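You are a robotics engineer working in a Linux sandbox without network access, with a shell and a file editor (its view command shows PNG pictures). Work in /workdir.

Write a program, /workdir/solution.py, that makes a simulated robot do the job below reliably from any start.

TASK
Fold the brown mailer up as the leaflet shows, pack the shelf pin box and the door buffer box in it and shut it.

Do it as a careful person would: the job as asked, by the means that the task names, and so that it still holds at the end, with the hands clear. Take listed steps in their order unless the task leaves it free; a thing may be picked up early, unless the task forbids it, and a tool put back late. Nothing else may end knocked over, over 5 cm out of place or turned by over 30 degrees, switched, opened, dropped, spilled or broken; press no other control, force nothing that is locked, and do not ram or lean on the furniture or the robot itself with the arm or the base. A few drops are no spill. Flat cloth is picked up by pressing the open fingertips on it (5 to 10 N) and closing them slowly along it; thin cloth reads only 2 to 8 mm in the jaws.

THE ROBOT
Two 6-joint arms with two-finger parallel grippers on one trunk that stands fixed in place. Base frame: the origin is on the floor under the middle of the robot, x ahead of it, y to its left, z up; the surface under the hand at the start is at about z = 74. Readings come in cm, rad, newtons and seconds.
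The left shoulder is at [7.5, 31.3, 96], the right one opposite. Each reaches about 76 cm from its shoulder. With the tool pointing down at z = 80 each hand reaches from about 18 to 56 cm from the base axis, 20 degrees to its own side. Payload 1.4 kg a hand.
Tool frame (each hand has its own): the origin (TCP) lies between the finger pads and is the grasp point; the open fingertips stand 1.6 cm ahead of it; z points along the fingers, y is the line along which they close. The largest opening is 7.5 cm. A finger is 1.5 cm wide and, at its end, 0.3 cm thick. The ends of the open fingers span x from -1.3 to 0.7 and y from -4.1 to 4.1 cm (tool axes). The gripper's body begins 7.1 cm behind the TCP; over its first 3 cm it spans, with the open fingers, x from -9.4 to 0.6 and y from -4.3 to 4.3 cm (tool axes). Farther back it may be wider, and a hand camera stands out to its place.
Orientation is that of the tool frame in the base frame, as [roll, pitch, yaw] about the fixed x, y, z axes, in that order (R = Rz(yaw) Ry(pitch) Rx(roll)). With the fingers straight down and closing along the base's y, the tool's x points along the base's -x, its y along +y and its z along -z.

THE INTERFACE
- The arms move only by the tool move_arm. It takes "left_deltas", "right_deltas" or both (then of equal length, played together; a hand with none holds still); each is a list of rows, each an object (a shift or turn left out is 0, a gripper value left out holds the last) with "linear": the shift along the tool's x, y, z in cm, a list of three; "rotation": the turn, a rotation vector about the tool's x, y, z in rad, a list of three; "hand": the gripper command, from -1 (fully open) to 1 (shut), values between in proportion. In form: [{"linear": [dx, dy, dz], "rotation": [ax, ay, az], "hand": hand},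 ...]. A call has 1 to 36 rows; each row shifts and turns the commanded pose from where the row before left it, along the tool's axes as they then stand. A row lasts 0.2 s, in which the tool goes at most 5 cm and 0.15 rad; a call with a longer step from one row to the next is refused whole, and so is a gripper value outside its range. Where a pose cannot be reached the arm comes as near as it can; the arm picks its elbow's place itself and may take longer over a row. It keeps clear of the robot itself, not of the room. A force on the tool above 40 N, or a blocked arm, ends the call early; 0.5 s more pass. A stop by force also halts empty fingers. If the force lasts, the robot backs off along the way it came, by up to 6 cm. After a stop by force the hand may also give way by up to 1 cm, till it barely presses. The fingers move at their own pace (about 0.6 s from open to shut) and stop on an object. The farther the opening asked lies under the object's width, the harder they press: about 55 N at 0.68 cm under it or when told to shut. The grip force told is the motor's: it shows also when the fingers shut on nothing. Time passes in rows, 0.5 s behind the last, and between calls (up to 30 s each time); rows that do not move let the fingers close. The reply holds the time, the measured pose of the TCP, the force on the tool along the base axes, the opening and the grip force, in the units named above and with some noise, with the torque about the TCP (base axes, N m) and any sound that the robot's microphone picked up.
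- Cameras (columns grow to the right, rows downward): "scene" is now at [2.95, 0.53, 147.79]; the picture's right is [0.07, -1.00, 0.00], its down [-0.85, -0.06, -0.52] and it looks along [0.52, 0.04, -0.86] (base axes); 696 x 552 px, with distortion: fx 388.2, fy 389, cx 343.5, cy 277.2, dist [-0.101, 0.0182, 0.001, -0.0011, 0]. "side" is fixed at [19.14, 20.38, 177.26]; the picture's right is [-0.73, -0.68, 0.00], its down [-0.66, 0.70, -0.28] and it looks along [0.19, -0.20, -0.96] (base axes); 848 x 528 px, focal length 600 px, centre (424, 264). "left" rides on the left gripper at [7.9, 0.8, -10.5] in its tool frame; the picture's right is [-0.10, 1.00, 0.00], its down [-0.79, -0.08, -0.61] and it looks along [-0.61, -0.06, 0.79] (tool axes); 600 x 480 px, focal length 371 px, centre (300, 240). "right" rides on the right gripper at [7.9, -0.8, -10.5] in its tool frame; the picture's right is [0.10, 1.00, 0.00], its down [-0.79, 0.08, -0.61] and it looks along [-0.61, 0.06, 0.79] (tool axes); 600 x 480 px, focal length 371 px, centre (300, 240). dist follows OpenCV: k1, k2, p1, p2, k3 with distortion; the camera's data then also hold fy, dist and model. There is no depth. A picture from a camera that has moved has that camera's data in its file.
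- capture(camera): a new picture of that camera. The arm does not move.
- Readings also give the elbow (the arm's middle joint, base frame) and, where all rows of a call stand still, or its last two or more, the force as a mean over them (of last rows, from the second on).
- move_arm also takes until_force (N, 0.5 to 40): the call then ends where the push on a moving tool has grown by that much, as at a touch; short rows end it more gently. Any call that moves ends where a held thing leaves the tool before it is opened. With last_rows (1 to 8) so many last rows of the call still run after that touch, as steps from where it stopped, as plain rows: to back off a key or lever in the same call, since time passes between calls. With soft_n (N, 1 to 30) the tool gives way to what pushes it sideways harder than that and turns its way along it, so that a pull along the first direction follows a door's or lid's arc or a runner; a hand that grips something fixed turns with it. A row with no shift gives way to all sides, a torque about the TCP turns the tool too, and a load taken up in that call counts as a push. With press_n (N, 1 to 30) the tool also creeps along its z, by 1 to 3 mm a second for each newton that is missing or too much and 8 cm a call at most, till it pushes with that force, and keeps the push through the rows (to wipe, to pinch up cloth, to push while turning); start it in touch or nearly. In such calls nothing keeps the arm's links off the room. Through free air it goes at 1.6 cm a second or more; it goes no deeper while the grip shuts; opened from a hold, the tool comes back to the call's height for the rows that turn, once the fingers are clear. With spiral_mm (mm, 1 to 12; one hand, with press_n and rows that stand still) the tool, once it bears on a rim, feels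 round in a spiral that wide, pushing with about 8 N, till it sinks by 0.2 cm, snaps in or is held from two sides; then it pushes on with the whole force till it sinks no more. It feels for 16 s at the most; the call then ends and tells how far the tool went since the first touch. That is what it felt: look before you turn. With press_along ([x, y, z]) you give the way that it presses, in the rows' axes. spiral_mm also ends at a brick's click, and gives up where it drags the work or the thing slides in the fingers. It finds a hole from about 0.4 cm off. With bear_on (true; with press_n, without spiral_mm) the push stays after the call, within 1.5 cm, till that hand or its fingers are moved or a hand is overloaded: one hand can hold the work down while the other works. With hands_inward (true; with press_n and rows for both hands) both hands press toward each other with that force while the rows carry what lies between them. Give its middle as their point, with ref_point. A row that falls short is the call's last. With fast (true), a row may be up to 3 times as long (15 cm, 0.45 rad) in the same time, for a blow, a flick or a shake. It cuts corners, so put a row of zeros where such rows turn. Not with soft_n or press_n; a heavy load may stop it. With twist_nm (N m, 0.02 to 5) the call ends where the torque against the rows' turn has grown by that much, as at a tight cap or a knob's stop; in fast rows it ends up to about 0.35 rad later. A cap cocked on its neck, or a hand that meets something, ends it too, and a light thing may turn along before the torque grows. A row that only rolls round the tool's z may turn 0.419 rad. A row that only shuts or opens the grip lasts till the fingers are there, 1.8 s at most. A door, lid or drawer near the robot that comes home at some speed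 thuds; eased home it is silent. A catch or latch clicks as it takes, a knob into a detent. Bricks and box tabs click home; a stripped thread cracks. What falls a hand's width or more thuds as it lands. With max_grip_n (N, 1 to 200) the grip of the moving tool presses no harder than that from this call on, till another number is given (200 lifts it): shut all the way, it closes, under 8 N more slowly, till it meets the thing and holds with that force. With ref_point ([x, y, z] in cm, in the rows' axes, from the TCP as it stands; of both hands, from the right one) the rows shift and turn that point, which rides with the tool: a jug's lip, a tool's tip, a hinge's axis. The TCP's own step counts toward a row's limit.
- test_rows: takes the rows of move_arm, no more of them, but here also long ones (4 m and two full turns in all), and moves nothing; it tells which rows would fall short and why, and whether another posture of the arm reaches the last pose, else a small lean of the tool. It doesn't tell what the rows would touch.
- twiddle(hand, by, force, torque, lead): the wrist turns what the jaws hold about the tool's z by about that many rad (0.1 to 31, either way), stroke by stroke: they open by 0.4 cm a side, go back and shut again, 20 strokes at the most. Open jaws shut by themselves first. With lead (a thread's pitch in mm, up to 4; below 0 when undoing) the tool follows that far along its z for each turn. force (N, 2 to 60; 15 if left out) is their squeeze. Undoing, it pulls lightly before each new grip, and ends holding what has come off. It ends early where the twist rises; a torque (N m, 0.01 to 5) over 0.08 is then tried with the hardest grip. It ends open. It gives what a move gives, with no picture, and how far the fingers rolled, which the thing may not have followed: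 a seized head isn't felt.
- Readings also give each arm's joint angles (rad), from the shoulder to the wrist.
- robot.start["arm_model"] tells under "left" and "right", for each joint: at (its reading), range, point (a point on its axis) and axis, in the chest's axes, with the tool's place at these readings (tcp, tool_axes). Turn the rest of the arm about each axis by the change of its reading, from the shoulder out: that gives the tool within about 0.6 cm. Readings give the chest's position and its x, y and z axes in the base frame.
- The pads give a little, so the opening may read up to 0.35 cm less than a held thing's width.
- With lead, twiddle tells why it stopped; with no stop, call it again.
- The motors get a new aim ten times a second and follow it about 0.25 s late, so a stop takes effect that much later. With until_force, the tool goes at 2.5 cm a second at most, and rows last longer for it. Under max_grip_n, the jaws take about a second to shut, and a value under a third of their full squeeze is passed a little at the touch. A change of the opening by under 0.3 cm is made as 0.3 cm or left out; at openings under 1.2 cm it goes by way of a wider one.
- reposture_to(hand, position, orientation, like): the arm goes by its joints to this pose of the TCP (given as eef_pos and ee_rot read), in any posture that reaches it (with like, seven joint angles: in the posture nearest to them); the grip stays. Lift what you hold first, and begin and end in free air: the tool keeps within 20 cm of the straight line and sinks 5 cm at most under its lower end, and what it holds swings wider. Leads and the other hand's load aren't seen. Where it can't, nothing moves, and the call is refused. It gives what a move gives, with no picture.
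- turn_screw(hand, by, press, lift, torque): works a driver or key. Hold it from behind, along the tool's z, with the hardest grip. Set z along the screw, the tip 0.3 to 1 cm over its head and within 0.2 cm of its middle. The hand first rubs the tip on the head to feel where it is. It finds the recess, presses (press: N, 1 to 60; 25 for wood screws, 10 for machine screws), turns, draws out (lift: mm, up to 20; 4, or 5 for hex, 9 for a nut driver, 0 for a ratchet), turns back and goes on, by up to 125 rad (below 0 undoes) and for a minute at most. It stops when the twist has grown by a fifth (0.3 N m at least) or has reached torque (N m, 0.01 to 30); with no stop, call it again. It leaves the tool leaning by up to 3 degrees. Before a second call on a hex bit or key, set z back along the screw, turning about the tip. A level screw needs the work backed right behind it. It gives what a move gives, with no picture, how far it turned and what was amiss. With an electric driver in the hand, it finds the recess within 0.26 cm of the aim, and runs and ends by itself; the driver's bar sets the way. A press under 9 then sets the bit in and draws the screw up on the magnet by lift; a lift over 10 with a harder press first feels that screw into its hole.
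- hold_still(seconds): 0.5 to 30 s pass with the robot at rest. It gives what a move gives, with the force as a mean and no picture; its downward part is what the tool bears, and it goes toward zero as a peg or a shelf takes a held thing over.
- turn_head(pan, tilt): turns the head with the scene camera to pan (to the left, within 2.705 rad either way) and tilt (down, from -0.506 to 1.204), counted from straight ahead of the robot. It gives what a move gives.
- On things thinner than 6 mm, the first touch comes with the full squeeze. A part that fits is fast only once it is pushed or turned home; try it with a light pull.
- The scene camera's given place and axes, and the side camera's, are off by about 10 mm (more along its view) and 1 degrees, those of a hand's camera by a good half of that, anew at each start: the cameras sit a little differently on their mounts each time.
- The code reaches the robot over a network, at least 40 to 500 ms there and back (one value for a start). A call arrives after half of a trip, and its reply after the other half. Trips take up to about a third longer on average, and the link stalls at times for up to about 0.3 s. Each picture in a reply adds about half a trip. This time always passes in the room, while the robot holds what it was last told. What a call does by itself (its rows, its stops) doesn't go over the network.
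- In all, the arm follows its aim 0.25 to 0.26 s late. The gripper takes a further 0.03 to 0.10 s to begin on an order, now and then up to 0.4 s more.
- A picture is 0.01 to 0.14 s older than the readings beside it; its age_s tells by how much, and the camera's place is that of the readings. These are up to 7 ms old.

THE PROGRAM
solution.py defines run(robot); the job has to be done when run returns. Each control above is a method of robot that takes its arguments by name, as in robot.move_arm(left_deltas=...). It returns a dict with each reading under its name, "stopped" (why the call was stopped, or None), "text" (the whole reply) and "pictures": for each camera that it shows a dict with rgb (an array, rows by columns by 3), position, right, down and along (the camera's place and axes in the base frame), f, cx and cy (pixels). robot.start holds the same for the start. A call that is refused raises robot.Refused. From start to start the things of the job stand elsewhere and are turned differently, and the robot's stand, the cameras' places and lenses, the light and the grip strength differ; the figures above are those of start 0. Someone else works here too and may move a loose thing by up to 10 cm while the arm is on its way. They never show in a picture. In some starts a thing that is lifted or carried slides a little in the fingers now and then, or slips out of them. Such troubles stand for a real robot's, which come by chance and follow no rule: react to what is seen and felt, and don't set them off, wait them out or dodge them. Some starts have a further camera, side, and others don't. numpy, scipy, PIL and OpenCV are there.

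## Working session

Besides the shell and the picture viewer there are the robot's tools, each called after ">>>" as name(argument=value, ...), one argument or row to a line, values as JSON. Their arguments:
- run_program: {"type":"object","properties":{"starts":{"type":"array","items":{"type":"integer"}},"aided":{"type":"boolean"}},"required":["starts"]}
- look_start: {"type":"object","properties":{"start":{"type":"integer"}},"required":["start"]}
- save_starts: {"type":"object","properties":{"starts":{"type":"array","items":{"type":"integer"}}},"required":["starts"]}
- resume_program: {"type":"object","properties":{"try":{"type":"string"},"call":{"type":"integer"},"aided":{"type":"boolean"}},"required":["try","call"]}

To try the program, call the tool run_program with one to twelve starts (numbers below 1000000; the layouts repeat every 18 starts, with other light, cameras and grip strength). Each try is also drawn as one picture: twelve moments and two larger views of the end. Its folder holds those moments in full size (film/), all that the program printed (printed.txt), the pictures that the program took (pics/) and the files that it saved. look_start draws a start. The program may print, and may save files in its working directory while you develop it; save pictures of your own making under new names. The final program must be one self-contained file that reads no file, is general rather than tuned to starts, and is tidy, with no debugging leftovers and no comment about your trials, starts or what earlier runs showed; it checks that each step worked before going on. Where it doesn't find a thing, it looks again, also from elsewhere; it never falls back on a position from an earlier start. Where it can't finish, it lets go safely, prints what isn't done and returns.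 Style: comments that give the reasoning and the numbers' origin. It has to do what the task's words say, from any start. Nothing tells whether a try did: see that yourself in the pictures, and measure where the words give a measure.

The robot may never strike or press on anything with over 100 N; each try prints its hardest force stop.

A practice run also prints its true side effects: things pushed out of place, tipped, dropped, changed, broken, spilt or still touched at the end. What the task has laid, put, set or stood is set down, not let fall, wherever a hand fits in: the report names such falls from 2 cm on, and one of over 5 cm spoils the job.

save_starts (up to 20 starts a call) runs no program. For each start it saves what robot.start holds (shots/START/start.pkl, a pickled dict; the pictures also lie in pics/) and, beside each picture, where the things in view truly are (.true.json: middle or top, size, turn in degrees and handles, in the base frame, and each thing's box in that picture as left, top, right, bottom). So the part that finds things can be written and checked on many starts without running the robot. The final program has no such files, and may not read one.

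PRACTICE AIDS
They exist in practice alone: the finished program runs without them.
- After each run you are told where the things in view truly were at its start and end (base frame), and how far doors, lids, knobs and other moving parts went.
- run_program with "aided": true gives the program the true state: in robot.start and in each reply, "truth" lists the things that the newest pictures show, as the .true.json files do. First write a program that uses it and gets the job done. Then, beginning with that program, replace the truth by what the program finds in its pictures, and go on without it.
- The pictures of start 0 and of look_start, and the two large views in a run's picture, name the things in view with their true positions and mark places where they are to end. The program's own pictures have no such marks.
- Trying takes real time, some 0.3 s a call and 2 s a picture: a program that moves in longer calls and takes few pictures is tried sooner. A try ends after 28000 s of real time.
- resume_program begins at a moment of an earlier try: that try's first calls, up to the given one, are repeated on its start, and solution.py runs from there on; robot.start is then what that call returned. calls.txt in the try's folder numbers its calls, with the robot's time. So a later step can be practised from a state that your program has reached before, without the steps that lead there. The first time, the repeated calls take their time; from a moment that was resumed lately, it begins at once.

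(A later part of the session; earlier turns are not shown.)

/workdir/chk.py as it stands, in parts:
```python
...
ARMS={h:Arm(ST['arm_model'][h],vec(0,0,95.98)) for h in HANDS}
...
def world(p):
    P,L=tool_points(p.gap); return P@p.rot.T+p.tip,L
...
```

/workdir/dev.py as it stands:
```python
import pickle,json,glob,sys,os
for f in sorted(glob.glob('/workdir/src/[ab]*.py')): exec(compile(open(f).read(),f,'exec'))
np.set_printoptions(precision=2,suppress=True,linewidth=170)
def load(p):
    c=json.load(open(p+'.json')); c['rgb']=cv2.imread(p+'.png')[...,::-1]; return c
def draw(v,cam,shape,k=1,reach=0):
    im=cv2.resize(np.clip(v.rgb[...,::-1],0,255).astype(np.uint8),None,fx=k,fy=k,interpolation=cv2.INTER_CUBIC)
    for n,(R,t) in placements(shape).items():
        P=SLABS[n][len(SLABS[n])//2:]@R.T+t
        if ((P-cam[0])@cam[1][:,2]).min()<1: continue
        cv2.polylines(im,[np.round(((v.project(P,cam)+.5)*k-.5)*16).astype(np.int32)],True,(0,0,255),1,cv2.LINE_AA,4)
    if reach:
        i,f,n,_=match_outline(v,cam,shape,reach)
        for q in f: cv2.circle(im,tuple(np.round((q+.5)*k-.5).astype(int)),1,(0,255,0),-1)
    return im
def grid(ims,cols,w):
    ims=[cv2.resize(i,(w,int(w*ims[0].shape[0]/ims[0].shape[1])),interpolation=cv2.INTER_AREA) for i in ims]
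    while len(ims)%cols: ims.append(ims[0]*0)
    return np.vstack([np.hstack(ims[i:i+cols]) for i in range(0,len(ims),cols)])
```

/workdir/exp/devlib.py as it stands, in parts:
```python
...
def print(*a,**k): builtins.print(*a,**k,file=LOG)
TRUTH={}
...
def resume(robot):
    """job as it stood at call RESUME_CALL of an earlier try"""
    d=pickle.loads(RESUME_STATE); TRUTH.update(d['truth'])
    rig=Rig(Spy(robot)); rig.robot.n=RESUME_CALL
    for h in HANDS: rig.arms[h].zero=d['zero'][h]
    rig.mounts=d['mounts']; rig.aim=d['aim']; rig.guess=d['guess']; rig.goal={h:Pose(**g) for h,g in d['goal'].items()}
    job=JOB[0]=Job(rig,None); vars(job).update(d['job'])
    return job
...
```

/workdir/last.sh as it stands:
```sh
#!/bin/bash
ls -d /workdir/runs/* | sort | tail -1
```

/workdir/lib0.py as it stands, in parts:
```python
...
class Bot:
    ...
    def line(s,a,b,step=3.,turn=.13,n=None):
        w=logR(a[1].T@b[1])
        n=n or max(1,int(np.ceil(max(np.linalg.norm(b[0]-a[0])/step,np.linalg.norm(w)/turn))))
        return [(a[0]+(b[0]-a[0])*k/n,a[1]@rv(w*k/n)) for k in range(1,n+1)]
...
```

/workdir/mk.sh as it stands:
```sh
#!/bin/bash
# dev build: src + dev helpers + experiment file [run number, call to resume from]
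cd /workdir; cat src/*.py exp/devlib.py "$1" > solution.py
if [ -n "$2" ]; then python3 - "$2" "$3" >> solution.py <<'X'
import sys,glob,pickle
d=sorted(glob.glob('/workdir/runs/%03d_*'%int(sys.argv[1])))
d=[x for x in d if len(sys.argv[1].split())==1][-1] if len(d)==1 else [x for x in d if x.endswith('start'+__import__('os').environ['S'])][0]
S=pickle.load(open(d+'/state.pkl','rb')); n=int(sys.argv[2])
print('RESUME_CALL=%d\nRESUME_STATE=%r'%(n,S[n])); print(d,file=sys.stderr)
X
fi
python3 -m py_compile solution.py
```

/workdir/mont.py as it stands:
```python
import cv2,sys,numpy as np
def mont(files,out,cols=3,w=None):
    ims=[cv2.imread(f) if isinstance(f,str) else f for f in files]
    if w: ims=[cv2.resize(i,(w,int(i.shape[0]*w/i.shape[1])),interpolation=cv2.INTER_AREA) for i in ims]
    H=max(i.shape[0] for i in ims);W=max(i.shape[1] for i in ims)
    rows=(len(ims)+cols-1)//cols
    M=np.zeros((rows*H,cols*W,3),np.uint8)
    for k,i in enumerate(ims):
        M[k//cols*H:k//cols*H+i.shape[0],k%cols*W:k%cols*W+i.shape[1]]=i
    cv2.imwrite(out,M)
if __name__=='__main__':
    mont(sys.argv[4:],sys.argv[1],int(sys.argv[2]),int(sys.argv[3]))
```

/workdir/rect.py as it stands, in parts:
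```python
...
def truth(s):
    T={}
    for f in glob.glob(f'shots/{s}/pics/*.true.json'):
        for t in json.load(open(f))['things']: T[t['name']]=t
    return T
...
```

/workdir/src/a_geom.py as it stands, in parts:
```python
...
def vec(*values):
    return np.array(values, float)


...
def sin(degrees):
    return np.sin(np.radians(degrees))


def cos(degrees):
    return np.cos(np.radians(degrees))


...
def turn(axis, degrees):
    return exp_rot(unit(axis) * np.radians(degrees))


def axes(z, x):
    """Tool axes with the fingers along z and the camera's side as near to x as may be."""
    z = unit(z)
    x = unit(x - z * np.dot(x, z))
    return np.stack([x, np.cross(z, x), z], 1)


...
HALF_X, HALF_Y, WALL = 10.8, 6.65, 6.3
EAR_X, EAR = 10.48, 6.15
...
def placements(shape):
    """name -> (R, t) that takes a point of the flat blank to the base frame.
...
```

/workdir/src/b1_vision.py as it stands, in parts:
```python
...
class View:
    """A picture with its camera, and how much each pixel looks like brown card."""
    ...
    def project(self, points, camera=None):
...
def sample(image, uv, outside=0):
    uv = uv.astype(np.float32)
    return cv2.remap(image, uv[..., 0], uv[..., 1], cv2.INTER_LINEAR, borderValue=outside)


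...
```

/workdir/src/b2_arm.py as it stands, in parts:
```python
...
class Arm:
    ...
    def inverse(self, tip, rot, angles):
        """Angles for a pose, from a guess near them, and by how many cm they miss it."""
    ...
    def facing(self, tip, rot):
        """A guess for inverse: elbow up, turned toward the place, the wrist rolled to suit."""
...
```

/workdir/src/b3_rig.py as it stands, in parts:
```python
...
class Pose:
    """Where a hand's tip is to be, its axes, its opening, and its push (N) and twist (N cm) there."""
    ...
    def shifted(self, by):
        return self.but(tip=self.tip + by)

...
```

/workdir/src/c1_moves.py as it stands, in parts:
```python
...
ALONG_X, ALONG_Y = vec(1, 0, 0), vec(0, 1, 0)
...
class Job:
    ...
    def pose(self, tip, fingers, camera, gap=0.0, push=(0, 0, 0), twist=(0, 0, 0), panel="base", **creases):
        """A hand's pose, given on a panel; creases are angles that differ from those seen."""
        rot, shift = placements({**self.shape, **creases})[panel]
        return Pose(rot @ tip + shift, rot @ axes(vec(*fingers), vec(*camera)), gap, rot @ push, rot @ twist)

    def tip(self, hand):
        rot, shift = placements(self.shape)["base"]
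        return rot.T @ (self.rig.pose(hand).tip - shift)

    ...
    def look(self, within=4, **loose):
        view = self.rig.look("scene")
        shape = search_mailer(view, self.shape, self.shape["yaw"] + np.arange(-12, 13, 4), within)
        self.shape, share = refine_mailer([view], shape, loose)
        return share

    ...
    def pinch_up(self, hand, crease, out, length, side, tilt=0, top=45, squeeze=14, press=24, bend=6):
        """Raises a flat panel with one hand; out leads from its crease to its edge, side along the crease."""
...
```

```bash
cd /workdir && d=$(./last.sh); cat $d/log.txt
```

```text
#26 down 0.43 l [-12.4  19.9   0.3] e [ 0.  -0.1  0.1] F [ 2  3 15] g7.49 T 30.3 -1.3 -91.0 
#28 shut l [-12.   19.6  -0. ] e [-0.1 -0.4 -0.3] F [ 0  1 27] g6.24 T 30.3 -1.2 -91.0 
#29 lean 8 l [-11.8  19.8   0.8] e [-0.1 -0.2 -0.1] F [-2 -3 18] g6.19 T 30.3 -1.2 -91.0 lw=12
#30 lean 14 l [-11.7  19.9   1.2] e [-0.  -0.1 -0.1] F [-2 -3 19] g6.15 T 30.3 -1.2 -91.0 lw=19
#31 lean 22 l [-12.2  19.9   1.5] e [-0.7 -0.1 -0.2] F [ 2  4 17] g5.01 T 30.3 -1.2 -91.0 lw=26
#32 True l [-12.4  19.9   6.6] e [-0.  -0.1 -0.2] F [ 3  7 -1] g7.50 T 30.1 -1.4 -92.0 lw=8
#37 down 0.20 r [13.5  9.1  0. ] e [-0.  -0.2 -0.1] F [-1  3 10] g7.49 T 30.1 -1.4 -92.0 lw=8
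#39 shut r [13.1  8.9  0. ] e [-0.1 -0.4 -0. ] F [ 2 -2 20] g6.90 T 30.1 -1.5 -92.0 lw=8
#40 lean 8 r [13.3  9.   0.6] e [ 0.  -0.3 -0.1] F [ 2 -2 14] g6.59 T 30.1 -1.5 -92.0 rbe=11 lw=8
#41 lean 14 r [13.3  9.   1. ] e [ 0.2 -0.3 -0.1] F [ 1 -2 13] g6.57 T 30.1 -1.5 -92.0 rbe=18 lw=8
#42 lean 22 r [12.8  9.2  1. ] e [-0.2 -0.1 -0.6] F [ 1 -3  4] g3.86 T 30.2 -1.6 -92.0 rbe=3 lw=8
#43 False r [13.6  9.2  6.4] e [ 0.1 -0.1 -0.1] F [-2  5 -1] g7.50 T 30.2 -0.9 -91.0 rbe=4 lw=8
#48 down 0.28 l [-20.9  -0.    0.1] e [-0.1 -0.  -0. ] F [-2 -2 10] g7.50 T 30.2 -0.9 -91.0 rbe=4 lw=8
#50 shut l [-20.5  -0.5  -0. ] e [-0.1 -0.5 -0.2] F [-3  2 28] g6.62 T 30.2 -0.8 -91.0 rbe=4 lw=8
#51 lean 8 l [-20.5  -0.1   0.7] e [-0.1 -0.1 -0.1] F [-1 -1 20] g6.59 T 30.2 -0.8 -91.0 rbe=4 lr=6 li=6 lw=8
#52 lean 14 l [-20.5  -0.1   1.1] e [-0.2 -0.1 -0.1] F [-2 -1 20] g6.57 T 30.2 -0.8 -91.0 rbe=4 lr=9 li=9 lw=8
#53 lean 22 l [-20.5  -0.1   1.6] e [-0.3 -0.1 -0. ] F [ 0  1 18] g6.31 T 30.2 -0.8 -91.0 rbe=4 lr=11 li=15 lw=8
#54 True l [-20.8  -0.1   6.4] e [-0.  -0.1 -0.3] F [ 0  2 -1] g7.49 T 30.2 -1.0 -91.0 rbe=4 lw=8
#59 down 0.25 r [20.9 -0.1  0.1] e [ 0.  -0.1 -0.1] F [ 0  0 10] g7.49 T 30.2 -1.0 -91.0 rbe=4 lw=8
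#61 shut r [20.4 -0.2  0.1] e [-0.  -0.2 -0. ] F [ 3  2 26] g6.87 T 30.2 -1.1 -91.0 rbe=4 lw=8
#62 lean 8 r [20.5 -0.1  0.7] e [-0.  -0.1 -0.1] F [ 1 -1 17] g6.85 T 30.2 -1.1 -91.0 rbe=4 rr=6 ri=6 lw=8
#63 lean 14 r [20.4 -0.2  1. ] e [ 0.  -0.2 -0.1] F [ 2 -1 18] g6.80 T 30.2 -1.1 -91.0 rbe=4 rr=9 ri=9 lw=8
#64 lean 22 r [20.3 -0.1  1.6] e [ 0.1 -0.1 -0.1] F [ 2 -1 15] g6.76 T 30.2 -1.1 -91.0 rbe=4 rr=13 ri=13 lw=8
#65 True r [21.   0.   6.4] e [ 0.2  0.  -0.2] F [-2  3 -1] g7.50 T 30.2 -1.0 -91.0 rbe=4 lw=8
#70 down 0.33 r [12.3 19.8  0.2] e [-0.1 -0.2  0. ] F [ 0 -1 11] g7.48 T 30.2 -1.0 -91.0 rbe=4 lw=8
#72 shut r [12.  19.4 -0.1] e [ 0.2 -0.6 -0.3] F [ 1 -1 25] g6.97 T 30.2 -1.1 -91.0 rbe=4 lw=8
#73 lean 8 r [11.8 19.8  0.6] e [-0.3 -0.2 -0.3] F [-1  2 17] g6.33 T 30.2 -1.1 -91.0 rbe=4 rw=11 lw=8
#74 lean 14 r [11.7 19.7  0.9] e [-0.3 -0.3 -0.4] F [ 1 -2 16] g6.29 T 30.2 -1.1 -91.0 rbe=4 rw=18 lw=8
#75 lean 22 r [11.4 19.8  1.1] e [-0.5 -0.2 -0.6] F [ 0  1 12] g4.49 T 30.2 -1.1 -91.0 rbe=4 rw=4 lw=8
#76 True r [12.6 19.6  6.3] e [ 0.2 -0.4 -0.4] F [-3  6 -1] g7.46 T 30.2 -1.1 -91.0 rbe=4 rw=4 lw=8
```

```bash
cd /workdir && cat > exp/g7.py <<'X'
DEV_A=(0,4,8,11,14,17,20,23)
_st=st
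def st(job,h,tag=''):
    _st(job,h,tag); job.rig.look(h); p=job.rig.pose(h); R=placements(job.shape)['base'][0]
    print('    z',R.T@p.rot[:,2],'outer',job.tip(h)+R.T@p.rot[:,1]*np.sign((R.T@p.rot[:,1])[0])*p.gap/2,TRUTH['right back ear']['now'])
def run(robot):
    job=resume(robot); rig=job.rig
    job.pinch_up('right',(EAR_X,9.3),ALONG_X,EAR,-ALONG_Y,tilt=5,squeeze=7,press=16,bend=2)
X
./mk.sh exp/g7.py 19 23 && python3 dry.py | grep -v "4.3 lj4"
```

```text
dry ok, about 12 s/workdir/runs/019_start4
```

>>> resume_program(
  try="019_start4",
  call=23,
  aided=true,
)

```text
start 4: the program ran to its end; ended at 82 s after 20 calls; force stops 0; side effects: none; picture: runs/034_start4/film.png
truly, at the start (base frame, cm): brown mailer middle [30.3, -1.3, 74.1], turned -91.0 degrees; shelf pin box middle [39.8, 30.0, 74.9], turned -76.0 degrees; brown mailer inside top [30.7, -1.3, 74.3], turned -91.0 degrees; door buffer box middle [21.1, -36.4, 74.9], turned 23.0 degrees; brown mailer left outer wall middle [30.6, 12.7, 74.1], turned to 0.0 degrees (shut 90.0, open 0.0); brown mailer right outer wall middle [29.9, -15.3, 74.1], turned to 0.0 degrees (shut 90.0, open 0.0); brown mailer left wall top middle [30.7, 16.2, 74.1], turned to 0.0 degrees (shut 90.0, open 0.0); brown mailer right wall top middle [29.8, -18.8, 74.1], turned to 0.0 degrees (shut 90.0, open 0.0); brown mailer left inner wall middle [30.8, 19.6, 74.1], turned to 0.0 degrees (shut 90.0, open 0.0); brown mailer right back ear middle [39.6, -15.0, 74.1], turned to 0.0 degrees (shut 90.0, open 0.0); brown mailer left back ear middle [40.3, 12.0, 74.1], turned to 0.0 degrees (shut 90.0, open 0.0); brown mailer right inner wall middle [29.7, -22.2, 74.1], turned to 0.0 degrees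 (shut 90.0, open 0.0); brown mailer left front ear middle [20.9, 12.4, 74.1], turned to -0.0 degrees (shut 90.0, open 0.0); brown mailer right front ear middle [20.3, -14.5, 74.1], turned to -0.0 degrees (shut 90.0, open 0.0); brown mailer back wall middle [40.1, -1.5, 74.1], turned to -0.0 degrees (shut 90.0, open 0.0); brown mailer front wall middle [20.5, -1.0, 74.1], turned to 0.0 degrees (shut 90.0, open 0.0)
truly, at the end (base frame, cm): brown mailer middle [30.2, -1.2, 74.2], turned -92.0 degrees; shelf pin box middle [39.8, 30.0, 74.9], turned -76.0 degrees; brown mailer inside top [30.6, -1.2, 74.3], turned -92.0 degrees; door buffer box middle [21.1, -36.4, 74.9], turned 23.0 degrees; brown mailer right back ear middle [39.4, -15.0, 74.3], turned to 2.0 degrees (shut 90.0, open 0.0); brown mailer right outer wall middle [29.8, -15.2, 74.2], turned to 0.0 degrees (shut 90.0, open 0.0); brown mailer right wall top middle [29.7, -18.7, 74.2], turned to -0.0 degrees (shut 90.0, open 0.0); brown mailer right lid wing middle [49.4, -13.8, 74.2], turned to 0.0 degrees (shut 90.0, open 0.0); brown mailer right inner wall middle [29.6, -22.1, 74.2], turned to -0.0 degrees (shut 90.0, open 0.0); brown mailer back wall middle [40.0, -1.5, 74.2], turned to 0.0 degrees (shut 90.0, open 0.0); brown mailer lid middle [49.6, -1.8, 74.2], turned to -0.0 degrees (shut 90.0, open 0.0); brown mailer right front ear middle [20.1, -14.4, 74.2], turned to 0.0 degrees (shut 90.0, open 0.0); brown mailer front wall middle [20.4, -0.9, 74.2], turned to 0.0 degrees (shut 90.0, open 0.0); brown mailer tuck flap middle [58.9, -2.0, 74.2], turned to -0.0 degrees (shut 90.0, open 0.0); brown mailer left back ear middle [40.2, 12.0, 74.2], turned to 0.0 degrees (shut 90.0, open 0.0); brown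 mailer left lid wing middle [50.1, 10.3, 74.2], turned to 0.0 degrees (shut 90.0, open 0.0)
truly, parts that move: brown mailer left outer wall turns from 90 (shut) to 0 (open) degrees: 0 at the start, 0 to 0 on the way, 0 at the end; brown mailer right outer wall turns from 90 (shut) to 0 (open) degrees: 0 at the start, 0 to 0 on the way, 0 at the end; brown mailer left wall top turns from 90 (shut) to 0 (open) degrees: 0 at the start, 0 to 0 on the way, 0 at the end; brown mailer right wall top turns from 90 (shut) to 0 (open) degrees: 0 at the start, 0 to 0 on the way, -0 at the end; brown mailer left inner wall turns from 90 (shut) to 0 (open) degrees: 0 at the start, 0 to 0 on the way, 0 at the end; brown mailer right back ear turns from 90 (shut) to 0 (open) degrees: 0 at the start, 0 to 14.9 on the way, 2 at the end; brown mailer left back ear turns from 90 (shut) to 0 (open) degrees: 0 at the start, 0 to 0 on the way, 0 at the end; brown mailer right inner wall turns from 90 (shut) to 0 (open) degrees: 0 at the start, 0 to 0 on the way, -0 at the end
```

```bash
cd /workdir && d=$(./last.sh); cat $d/log.txt; python3 - $d <<'X'
import cv2,glob,sys,numpy as np
fs=sorted(glob.glob(sys.argv[1]+'/pics/*right.png')); print(len(fs))
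ims=[cv2.imread(f) for f in fs]
from mont import mont
mont([ims[1]]+[cv2.resize(i[170:330,360:560],(600,480),interpolation=cv2.INTER_CUBIC) for i in ims[1:9]],'v/m.png',3,420)
X
```

```text
#26 down 0.23 r [13.7  9.3  0.1] e [ 0.1 -0.  -0.1] F [-2  3 11] g7.49 T 30.3 -1.3 -91.0 
    z [-0.04  0.09 -1.  ] outer [17.41  9.24 -0.08] 0.0
#29 shut r [13.2  9.1 -0. ] e [-0.  -0.2 -0.1] F [ 0  2 21] g6.79 T 30.3 -1.4 -91.0 
    z [-0.04  0.08 -1.  ] outer [16.6   9.14 -0.18] 0.0
#31 lean 0 r [13.2  9.2  0.2] e [ 0.  -0.1 -0. ] F [ 2 -2 13] g6.78 T 30.3 -1.4 -91.0 rbe=3
    z [ 0.    0.09 -1.  ] outer [16.61  9.23  0.21] 3.0
#33 lean 4 r [13.2  9.2  0.4] e [ 0.  -0.1 -0.1] F [ 1  0 13] g6.76 T 30.3 -1.4 -91.0 rbe=7
    z [ 0.07  0.08 -0.99] outer [16.58  9.22  0.67] 7.2
#35 lean 8 r [13.2  9.2  0.6] e [ 0.1 -0.1 -0.1] F [ 3 -1 12] g6.73 T 30.3 -1.4 -91.0 rbe=11
    z [ 0.13  0.09 -0.99] outer [16.57  9.17  1.05] 11.4
#37 lean 11 r [13.1  9.2  0.8] e [ 0.  -0.1 -0.1] F [ 3 -1 12] g6.72 T 30.3 -1.4 -91.0 rbe=15
    z [ 0.19  0.09 -0.98] outer [16.44  9.24  1.47] 14.9
#39 lean 14 r [13.1  9.2  0.9] e [ 0.  -0.1 -0.3] F [0 0 9] g5.33 T 30.3 -1.4 -91.0 rbe=2
    z [ 0.24  0.09 -0.97] outer [15.72  9.22  1.49] 2.2
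#41 lean 17 r [12.7  9.3  0.5] e [-0.3  0.  -0.8] F [ 3 -3  2] g1.06 T 30.4 -2.1 -92.0 rbe=2
    z [ 0.28  0.09 -0.96] outer [13.25  9.33  0.61] 2.3
8
```

View /workdir/v/m.png

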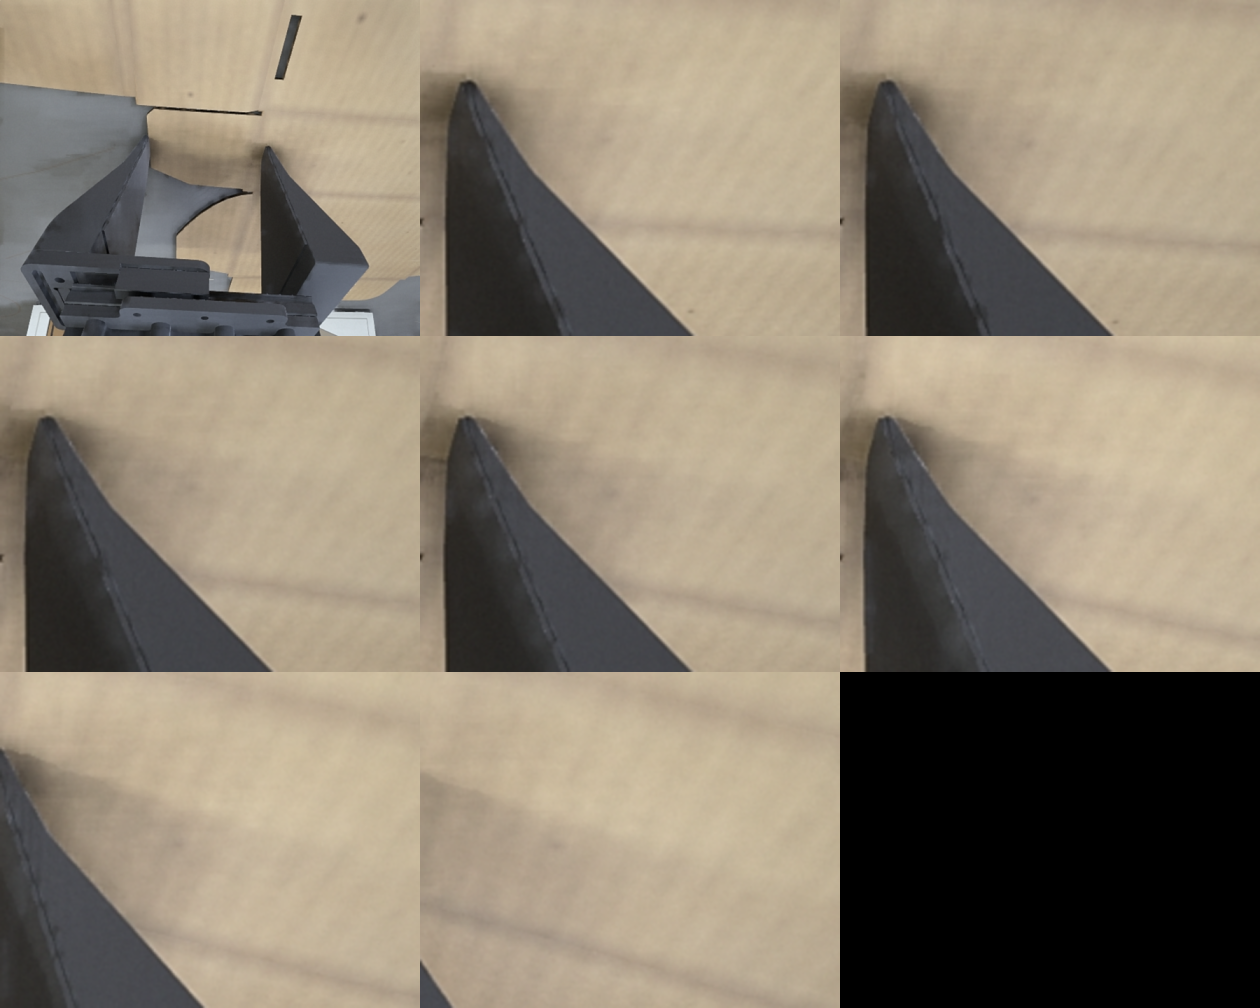

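```bash
cd /workdir && d=$(./last.sh); python3 - $d <<'X'
import cv2,glob,sys,numpy as np
fs=sorted(glob.glob(sys.argv[1]+'/pics/*right.png'))
ims=[cv2.imread(f) for f in fs]
from mont import mont
mont([cv2.resize(np.clip(i[165:245,170:270]*1.5,0,255).astype(np.uint8),(400,320),interpolation=cv2.INTER_CUBIC) for i in ims[1:7]],'v/m.png',3,330)
X
grep -h "grip" $d/pics/*right.json | head -2 | cut -c1-300
```

```text
(no output)
```

View /workdir/v/m.png

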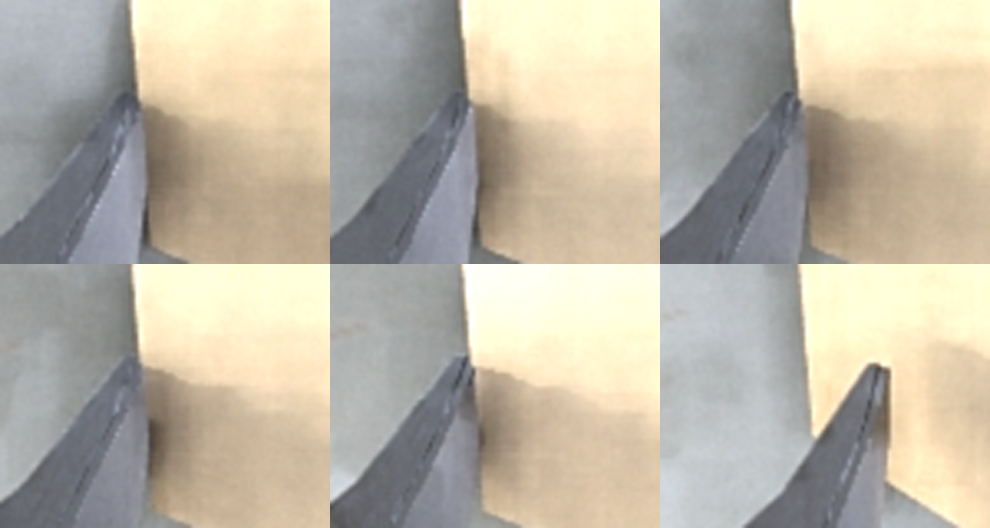

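```bash
cd /workdir
python3 - <<'X'
from dev import *
ims=[]
for s in range(18):
    p=f'shots/{s}/pics/000_scene'; T=json.load(open(p+'.true.json')); T=T if isinstance(T,list) else T['things']
    D={t['name']:t for t in T}
    for f in glob.glob(f'shots/{s}/pics/000_*.true.json'):
        U=json.load(open(f)); U=U if isinstance(U,list) else U['things']
        for t in U: D.setdefault(t['name'],t)
    f=lambda n: (D[n]['centre'][:2],D[n]['yaw']) if n in D else None
    print(s,f('brown mailer'),f('shelf pin box'),f('door buffer box'),f('leaflet'),D.get('leaflet',{}).get('size'),D.get('leaflet',{}).get('tilt'),[n for n in D if not n.startswith('brown') and n not in('shelf pin box','door buffer box','leaflet')])
    v=View(load(p)); G=np.stack(np.meshgrid(np.arange(90,5,-.4),np.arange(70,-70,-.4),[74.],indexing='ij'),-1)[:,:,0]
    im=sample(v.rgb,v.project(G))[...,::-1].astype(np.uint8).copy()
    for x in (20,40,60): cv2.line(im,(0,int((90-x)/.4)),(350,int((90-x)/.4)),(0,0,255),1)
    for y in (-40,0,40): cv2.line(im,(int((70-y)/.4),0),(int((70-y)/.4),300),(0,0,255),1)
    cv2.putText(im,str(s),(5,20),0,.7,(255,255,0),2); ims.append(im)
cv2.imwrite('v/m.png',grid(ims,4,350))
X
```

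```text
0 ([31.7, 6.2], -125.0) ([38.4, 38.9], 140.0) ([43.2, -28.3], 30.0) None None None []
1 ([28.6, 3.6], -65.0) ([39.4, 36.8], -160.0) ([43.1, -24.3], 171.0) None None None []
2 ([31.2, -2.2], -110.0) ([52.4, 49.0], -168.0) ([55.1, -27.5], -85.0) None None None []
3 ([44.5, 13.1], -78.0) ([53.0, 47.8], 116.0) ([44.9, -29.7], -117.0) None None None []
4 ([30.3, -1.3], -91.0) ([39.8, 30.0], -76.0) ([21.1, -36.4], 23.0) None None None []
5 ([35.8, 5.3], -87.0) ([39.7, 41.1], -25.0) ([41.5, -30.8], -19.0) None None None []
6 ([43.3, -4.9], 108.0) ([27.4, 28.9], 1.0) ([62.9, -28.6], -90.0) None None None []
7 ([27.5, -1.4], -115.0) ([29.2, 27.7], -56.0) ([51.0, -36.2], -132.0) None None None []
8 ([41.6, 3.1], -67.0) ([49.6, 35.2], 164.0) ([35.9, -30.4], 176.0) None None None []
9 ([26.9, 11.8], -107.0) ([42.6, 38.3], 132.0) ([53.5, -11.9], -132.0) None None None []
10 ([42.7, 14.4], -114.0) ([60.9, 42.1], 161.0) ([36.4, -20.1], 111.0) None None None []
11 ([33.2, -1.3], -87.0) ([29.4, 31.2], 13.0) ([28.2, -37.7], 40.0) None None None []
12 ([35.7, -10.3], -105.0) ([51.7, 14.7], 178.0) ([43.6, -47.1], 145.0) None None None []
13 ([24.9, 1.6], -78.0) ([59.4, 39.4], 70.0) ([47.2, -44.2], 169.0) None None None []
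14 ([44.7, -1.2], -120.0) ([39.1, 25.2], -150.0) ([52.2, -43.8], -13.0) None None None []
15 ([25.6, -3.6], -101.0) ([40.7, 26.9], 158.0) ([54.3, -32.7], 11.0) None None None []
16 ([35.1, -3.2], -76.0) ([34.5, 32.6], -167.0) ([50.1, -38.7], -131.0) None None None []
17 ([31.5, -2.2], -59.0) ([46.4, 26.7], -2.0) ([64.1, -38.9], -102.0) None None None []
```

View /workdir/v/m.png

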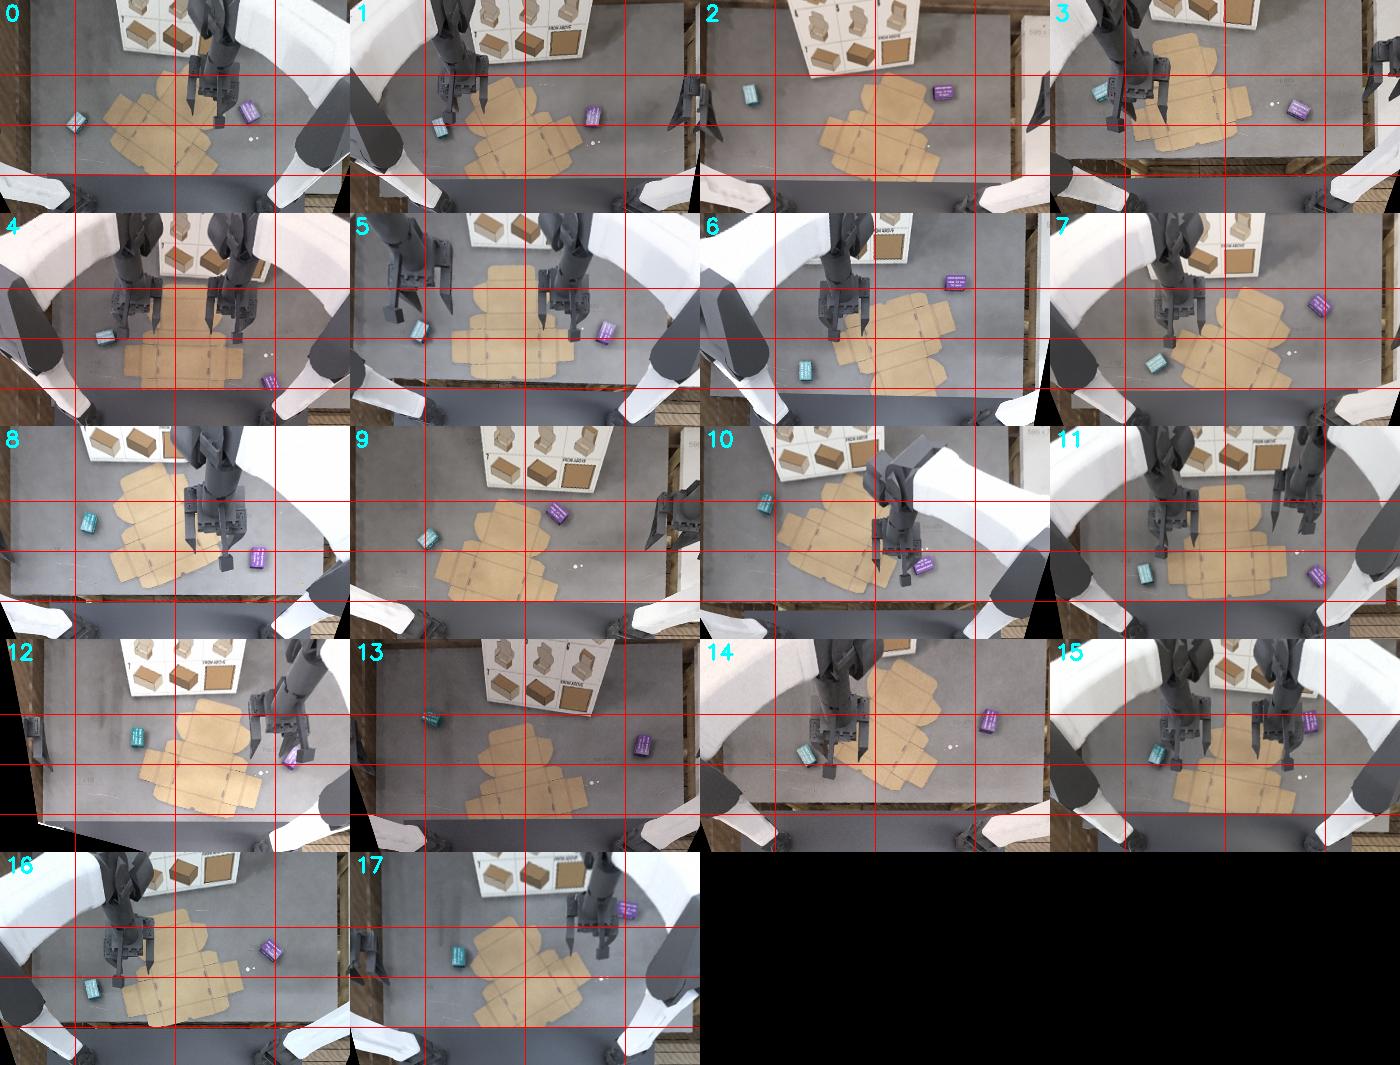

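```bash
cd /workdir && cat > t12.py <<'X'
from chk import *
def P(shape,panel,tip,f,c,gap=0,**a):
    R,t=placements({**shape,**a})[panel]; return Pose(R@vec(*tip)+t,R@axes(vec(*f),vec(*c)),gap),{**shape,**a}
def marg(h,p):
    a=ARMS[h]; q,miss=a.inverse(p.tip,p.rot,a.facing(p.tip,p.rot)); m=np.degrees(np.minimum(q-a.limits[0],a.limits[1]-q))
    W,L=world(p); far=(L!='tip')&(L!='finger')
    plat=np.linalg.norm(np.maximum(np.c_[W[:,0]-16.5,np.abs(W[:,1])-42,W[:,2]-89.5],0),axis=1).min()
    return '%s%d:%2.0f t%.0f p%.0f'%('X' if miss>.2 else 'j',m.argmin()+1,m.min(),W[far,2].min()-74,plat)
if __name__=='__main__':
  for yaw in (-105,-115):
   for be in (-12,-22):
    for cx in (25,33):
        S=dict(x=cx,y=0,yaw=yaw); o=[]
        for tb,tl,w in ((0,0,38),(45,6,38),(85,6,30),(50,-28,35),(100,-48,25),(135,-65,20),(165,-82,20)):
            o.append(marg('right',P(S,'right wing',(12.5,20,.15),(-cos(be),sin(be),0),(0,-1,0),back=tb,lid=tl,**{'right wing':w})[0]))
        print(yaw,be,cx,' | '.join(o))
  for yaw in (-90,-100):
   for be in (-12,-22):
    for w in (30,55):
        S=dict(x=39,y=0,yaw=yaw); p,_=P(S,'right wing',(12.5,20,.15),(-cos(be),sin(be),0),(0,-1,0),back=86,lid=-38,**{'right wing':w}); R,t=placements(S)['base']; c=R@vec(0,-HALF_Y,0)+t; o=[]
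        for a in (0,20,40,60):
            T=turn(R[:,0],a); o.append(marg('right',Pose(c+T@(p.tip-c),T@p.rot)))
        o.append(marg('right',p.shifted(-p.rot[:,2]*5)))
        print('B',yaw,be,w,' | '.join(o))
X
python3 t12.py
```

```text
-105 -12 25 j5:35 t2 p15 | j3:21 t10 p4 | X3: 0 t6 p0 | j5:38 t11 p9 | j3:13 t9 p1 | X3: 0 t6 p0 | X2: 0 t2 p0
-105 -12 33 j5:35 t2 p23 | j3:39 t10 p12 | j3: 1 t6 p4 | j5:38 t11 p17 | j3:30 t9 p9 | j3:10 t6 p5 | X3: 0 t2 p0
-105 -22 25 j4:32 t1 p17 | j3:32 t12 p5 | X3: 0 t9 p0 | j5:38 t11 p11 | j3:24 t11 p2 | j3: 3 t8 p0 | X3: 0 t5 p0
-105 -22 33 j4: 5 t1 p25 | j5:50 t12 p13 | j3: 8 t9 p6 | j5:38 t11 p19 | j5:38 t11 p10 | j3:19 t8 p5 | j3: 2 t5 p3
-115 -12 25 j5:35 t2 p10 | j3:10 t10 p1 | X2: 0 t6 p0 | j3:32 t11 p5 | j3: 1 t9 p0 | X2: 0 t6 p0 | X2: 0 t2 p0
-115 -12 33 j5:35 t2 p18 | j3:27 t10 p9 | X3: 0 t6 p3 | j5:40 t11 p13 | j3:17 t9 p5 | X3: 0 t6 p1 | X3: 0 t2 p0
-115 -22 25 j5:34 t1 p12 | j3:21 t12 p1 | X3: 0 t9 p0 | j5:38 t11 p7 | j3:12 t11 p0 | X3: 0 t8 p0 | X2: 0 t5 p0
-115 -22 33 j5:34 t1 p20 | j3:38 t12 p9 | j3: 1 t9 p2 | j5:39 t11 p15 | j3:29 t11 p6 | j3: 8 t8 p1 | X3: 0 t5 p0
B -90 -12 30 j5:32 t11 p22 | j5:34 t13 p17 | j3:21 t14 p12 | X3: 0 t12 p6 | j5:30 t13 p21
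B -90 -12 55 j5:62 t14 p18 | j3:38 t15 p12 | j3:12 t14 p6 | X3: 0 t11 p1 | j5:60 t18 p17
B -90 -22 30 j5:36 t13 p24 | j5:39 t15 p18 | j3:31 t16 p12 | j3: 5 t14 p6 | j5:35 t16 p24
B -90 -22 55 j4:60 t16 p20 | j3:50 t18 p13 | j3:22 t17 p6 | X3: 0 t13 p0 | j4:53 t20 p20
B -100 -12 30 j5:37 t11 p18 | j3:35 t13 p13 | j3:13 t14 p8 | X3: 0 t12 p3 | j5:33 t13 p16
B -100 -12 55 j3:55 t14 p15 | j3:31 t15 p9 | j3:10 t14 p4 | X3: 0 t11 p0 | j3:52 t18 p14
B -100 -22 30 j5:39 t13 p19 | j5:46 t15 p14 | j3:23 t16 p7 | j3: 3 t14 p2 | j5:37 t16 p19
B -100 -22 55 j5:67 t16 p17 | j3:43 t18 p10 | j3:21 t17 p4 | j3: 2 t13 p0 | j4:61 t20 p17
```

```bash
cd /workdir; ls; ls src exp
```

```text
__pycache__
chk.py
dev.py
dry.py
exp
kin.py
last.sh
lib0.py
mk.sh
mont.py
pics
rect.py
runs
shots
solution.py
src
start0
t1.py
t10.py
t11.py
t12.py
t2.py
t3.py
t4.py
t5.py
t6.py
t7.py
t8.py
t9.py
tab.py
v
exp:
common.py
devlib.py
e1.py
e10.py
e11.py
e12.py
e2.py
e3.py
e4.py
e5.py
e6.py
e7.py
e8.py
e9.py
f1.py
f2.py
g1.py
g2.py
g3.py
g4.py
g5.py
g6.py
g7.py

src:
a_geom.py
b1_vision.py
b2_arm.py
b3_rig.py
b4_find.py
c1_moves.py
```

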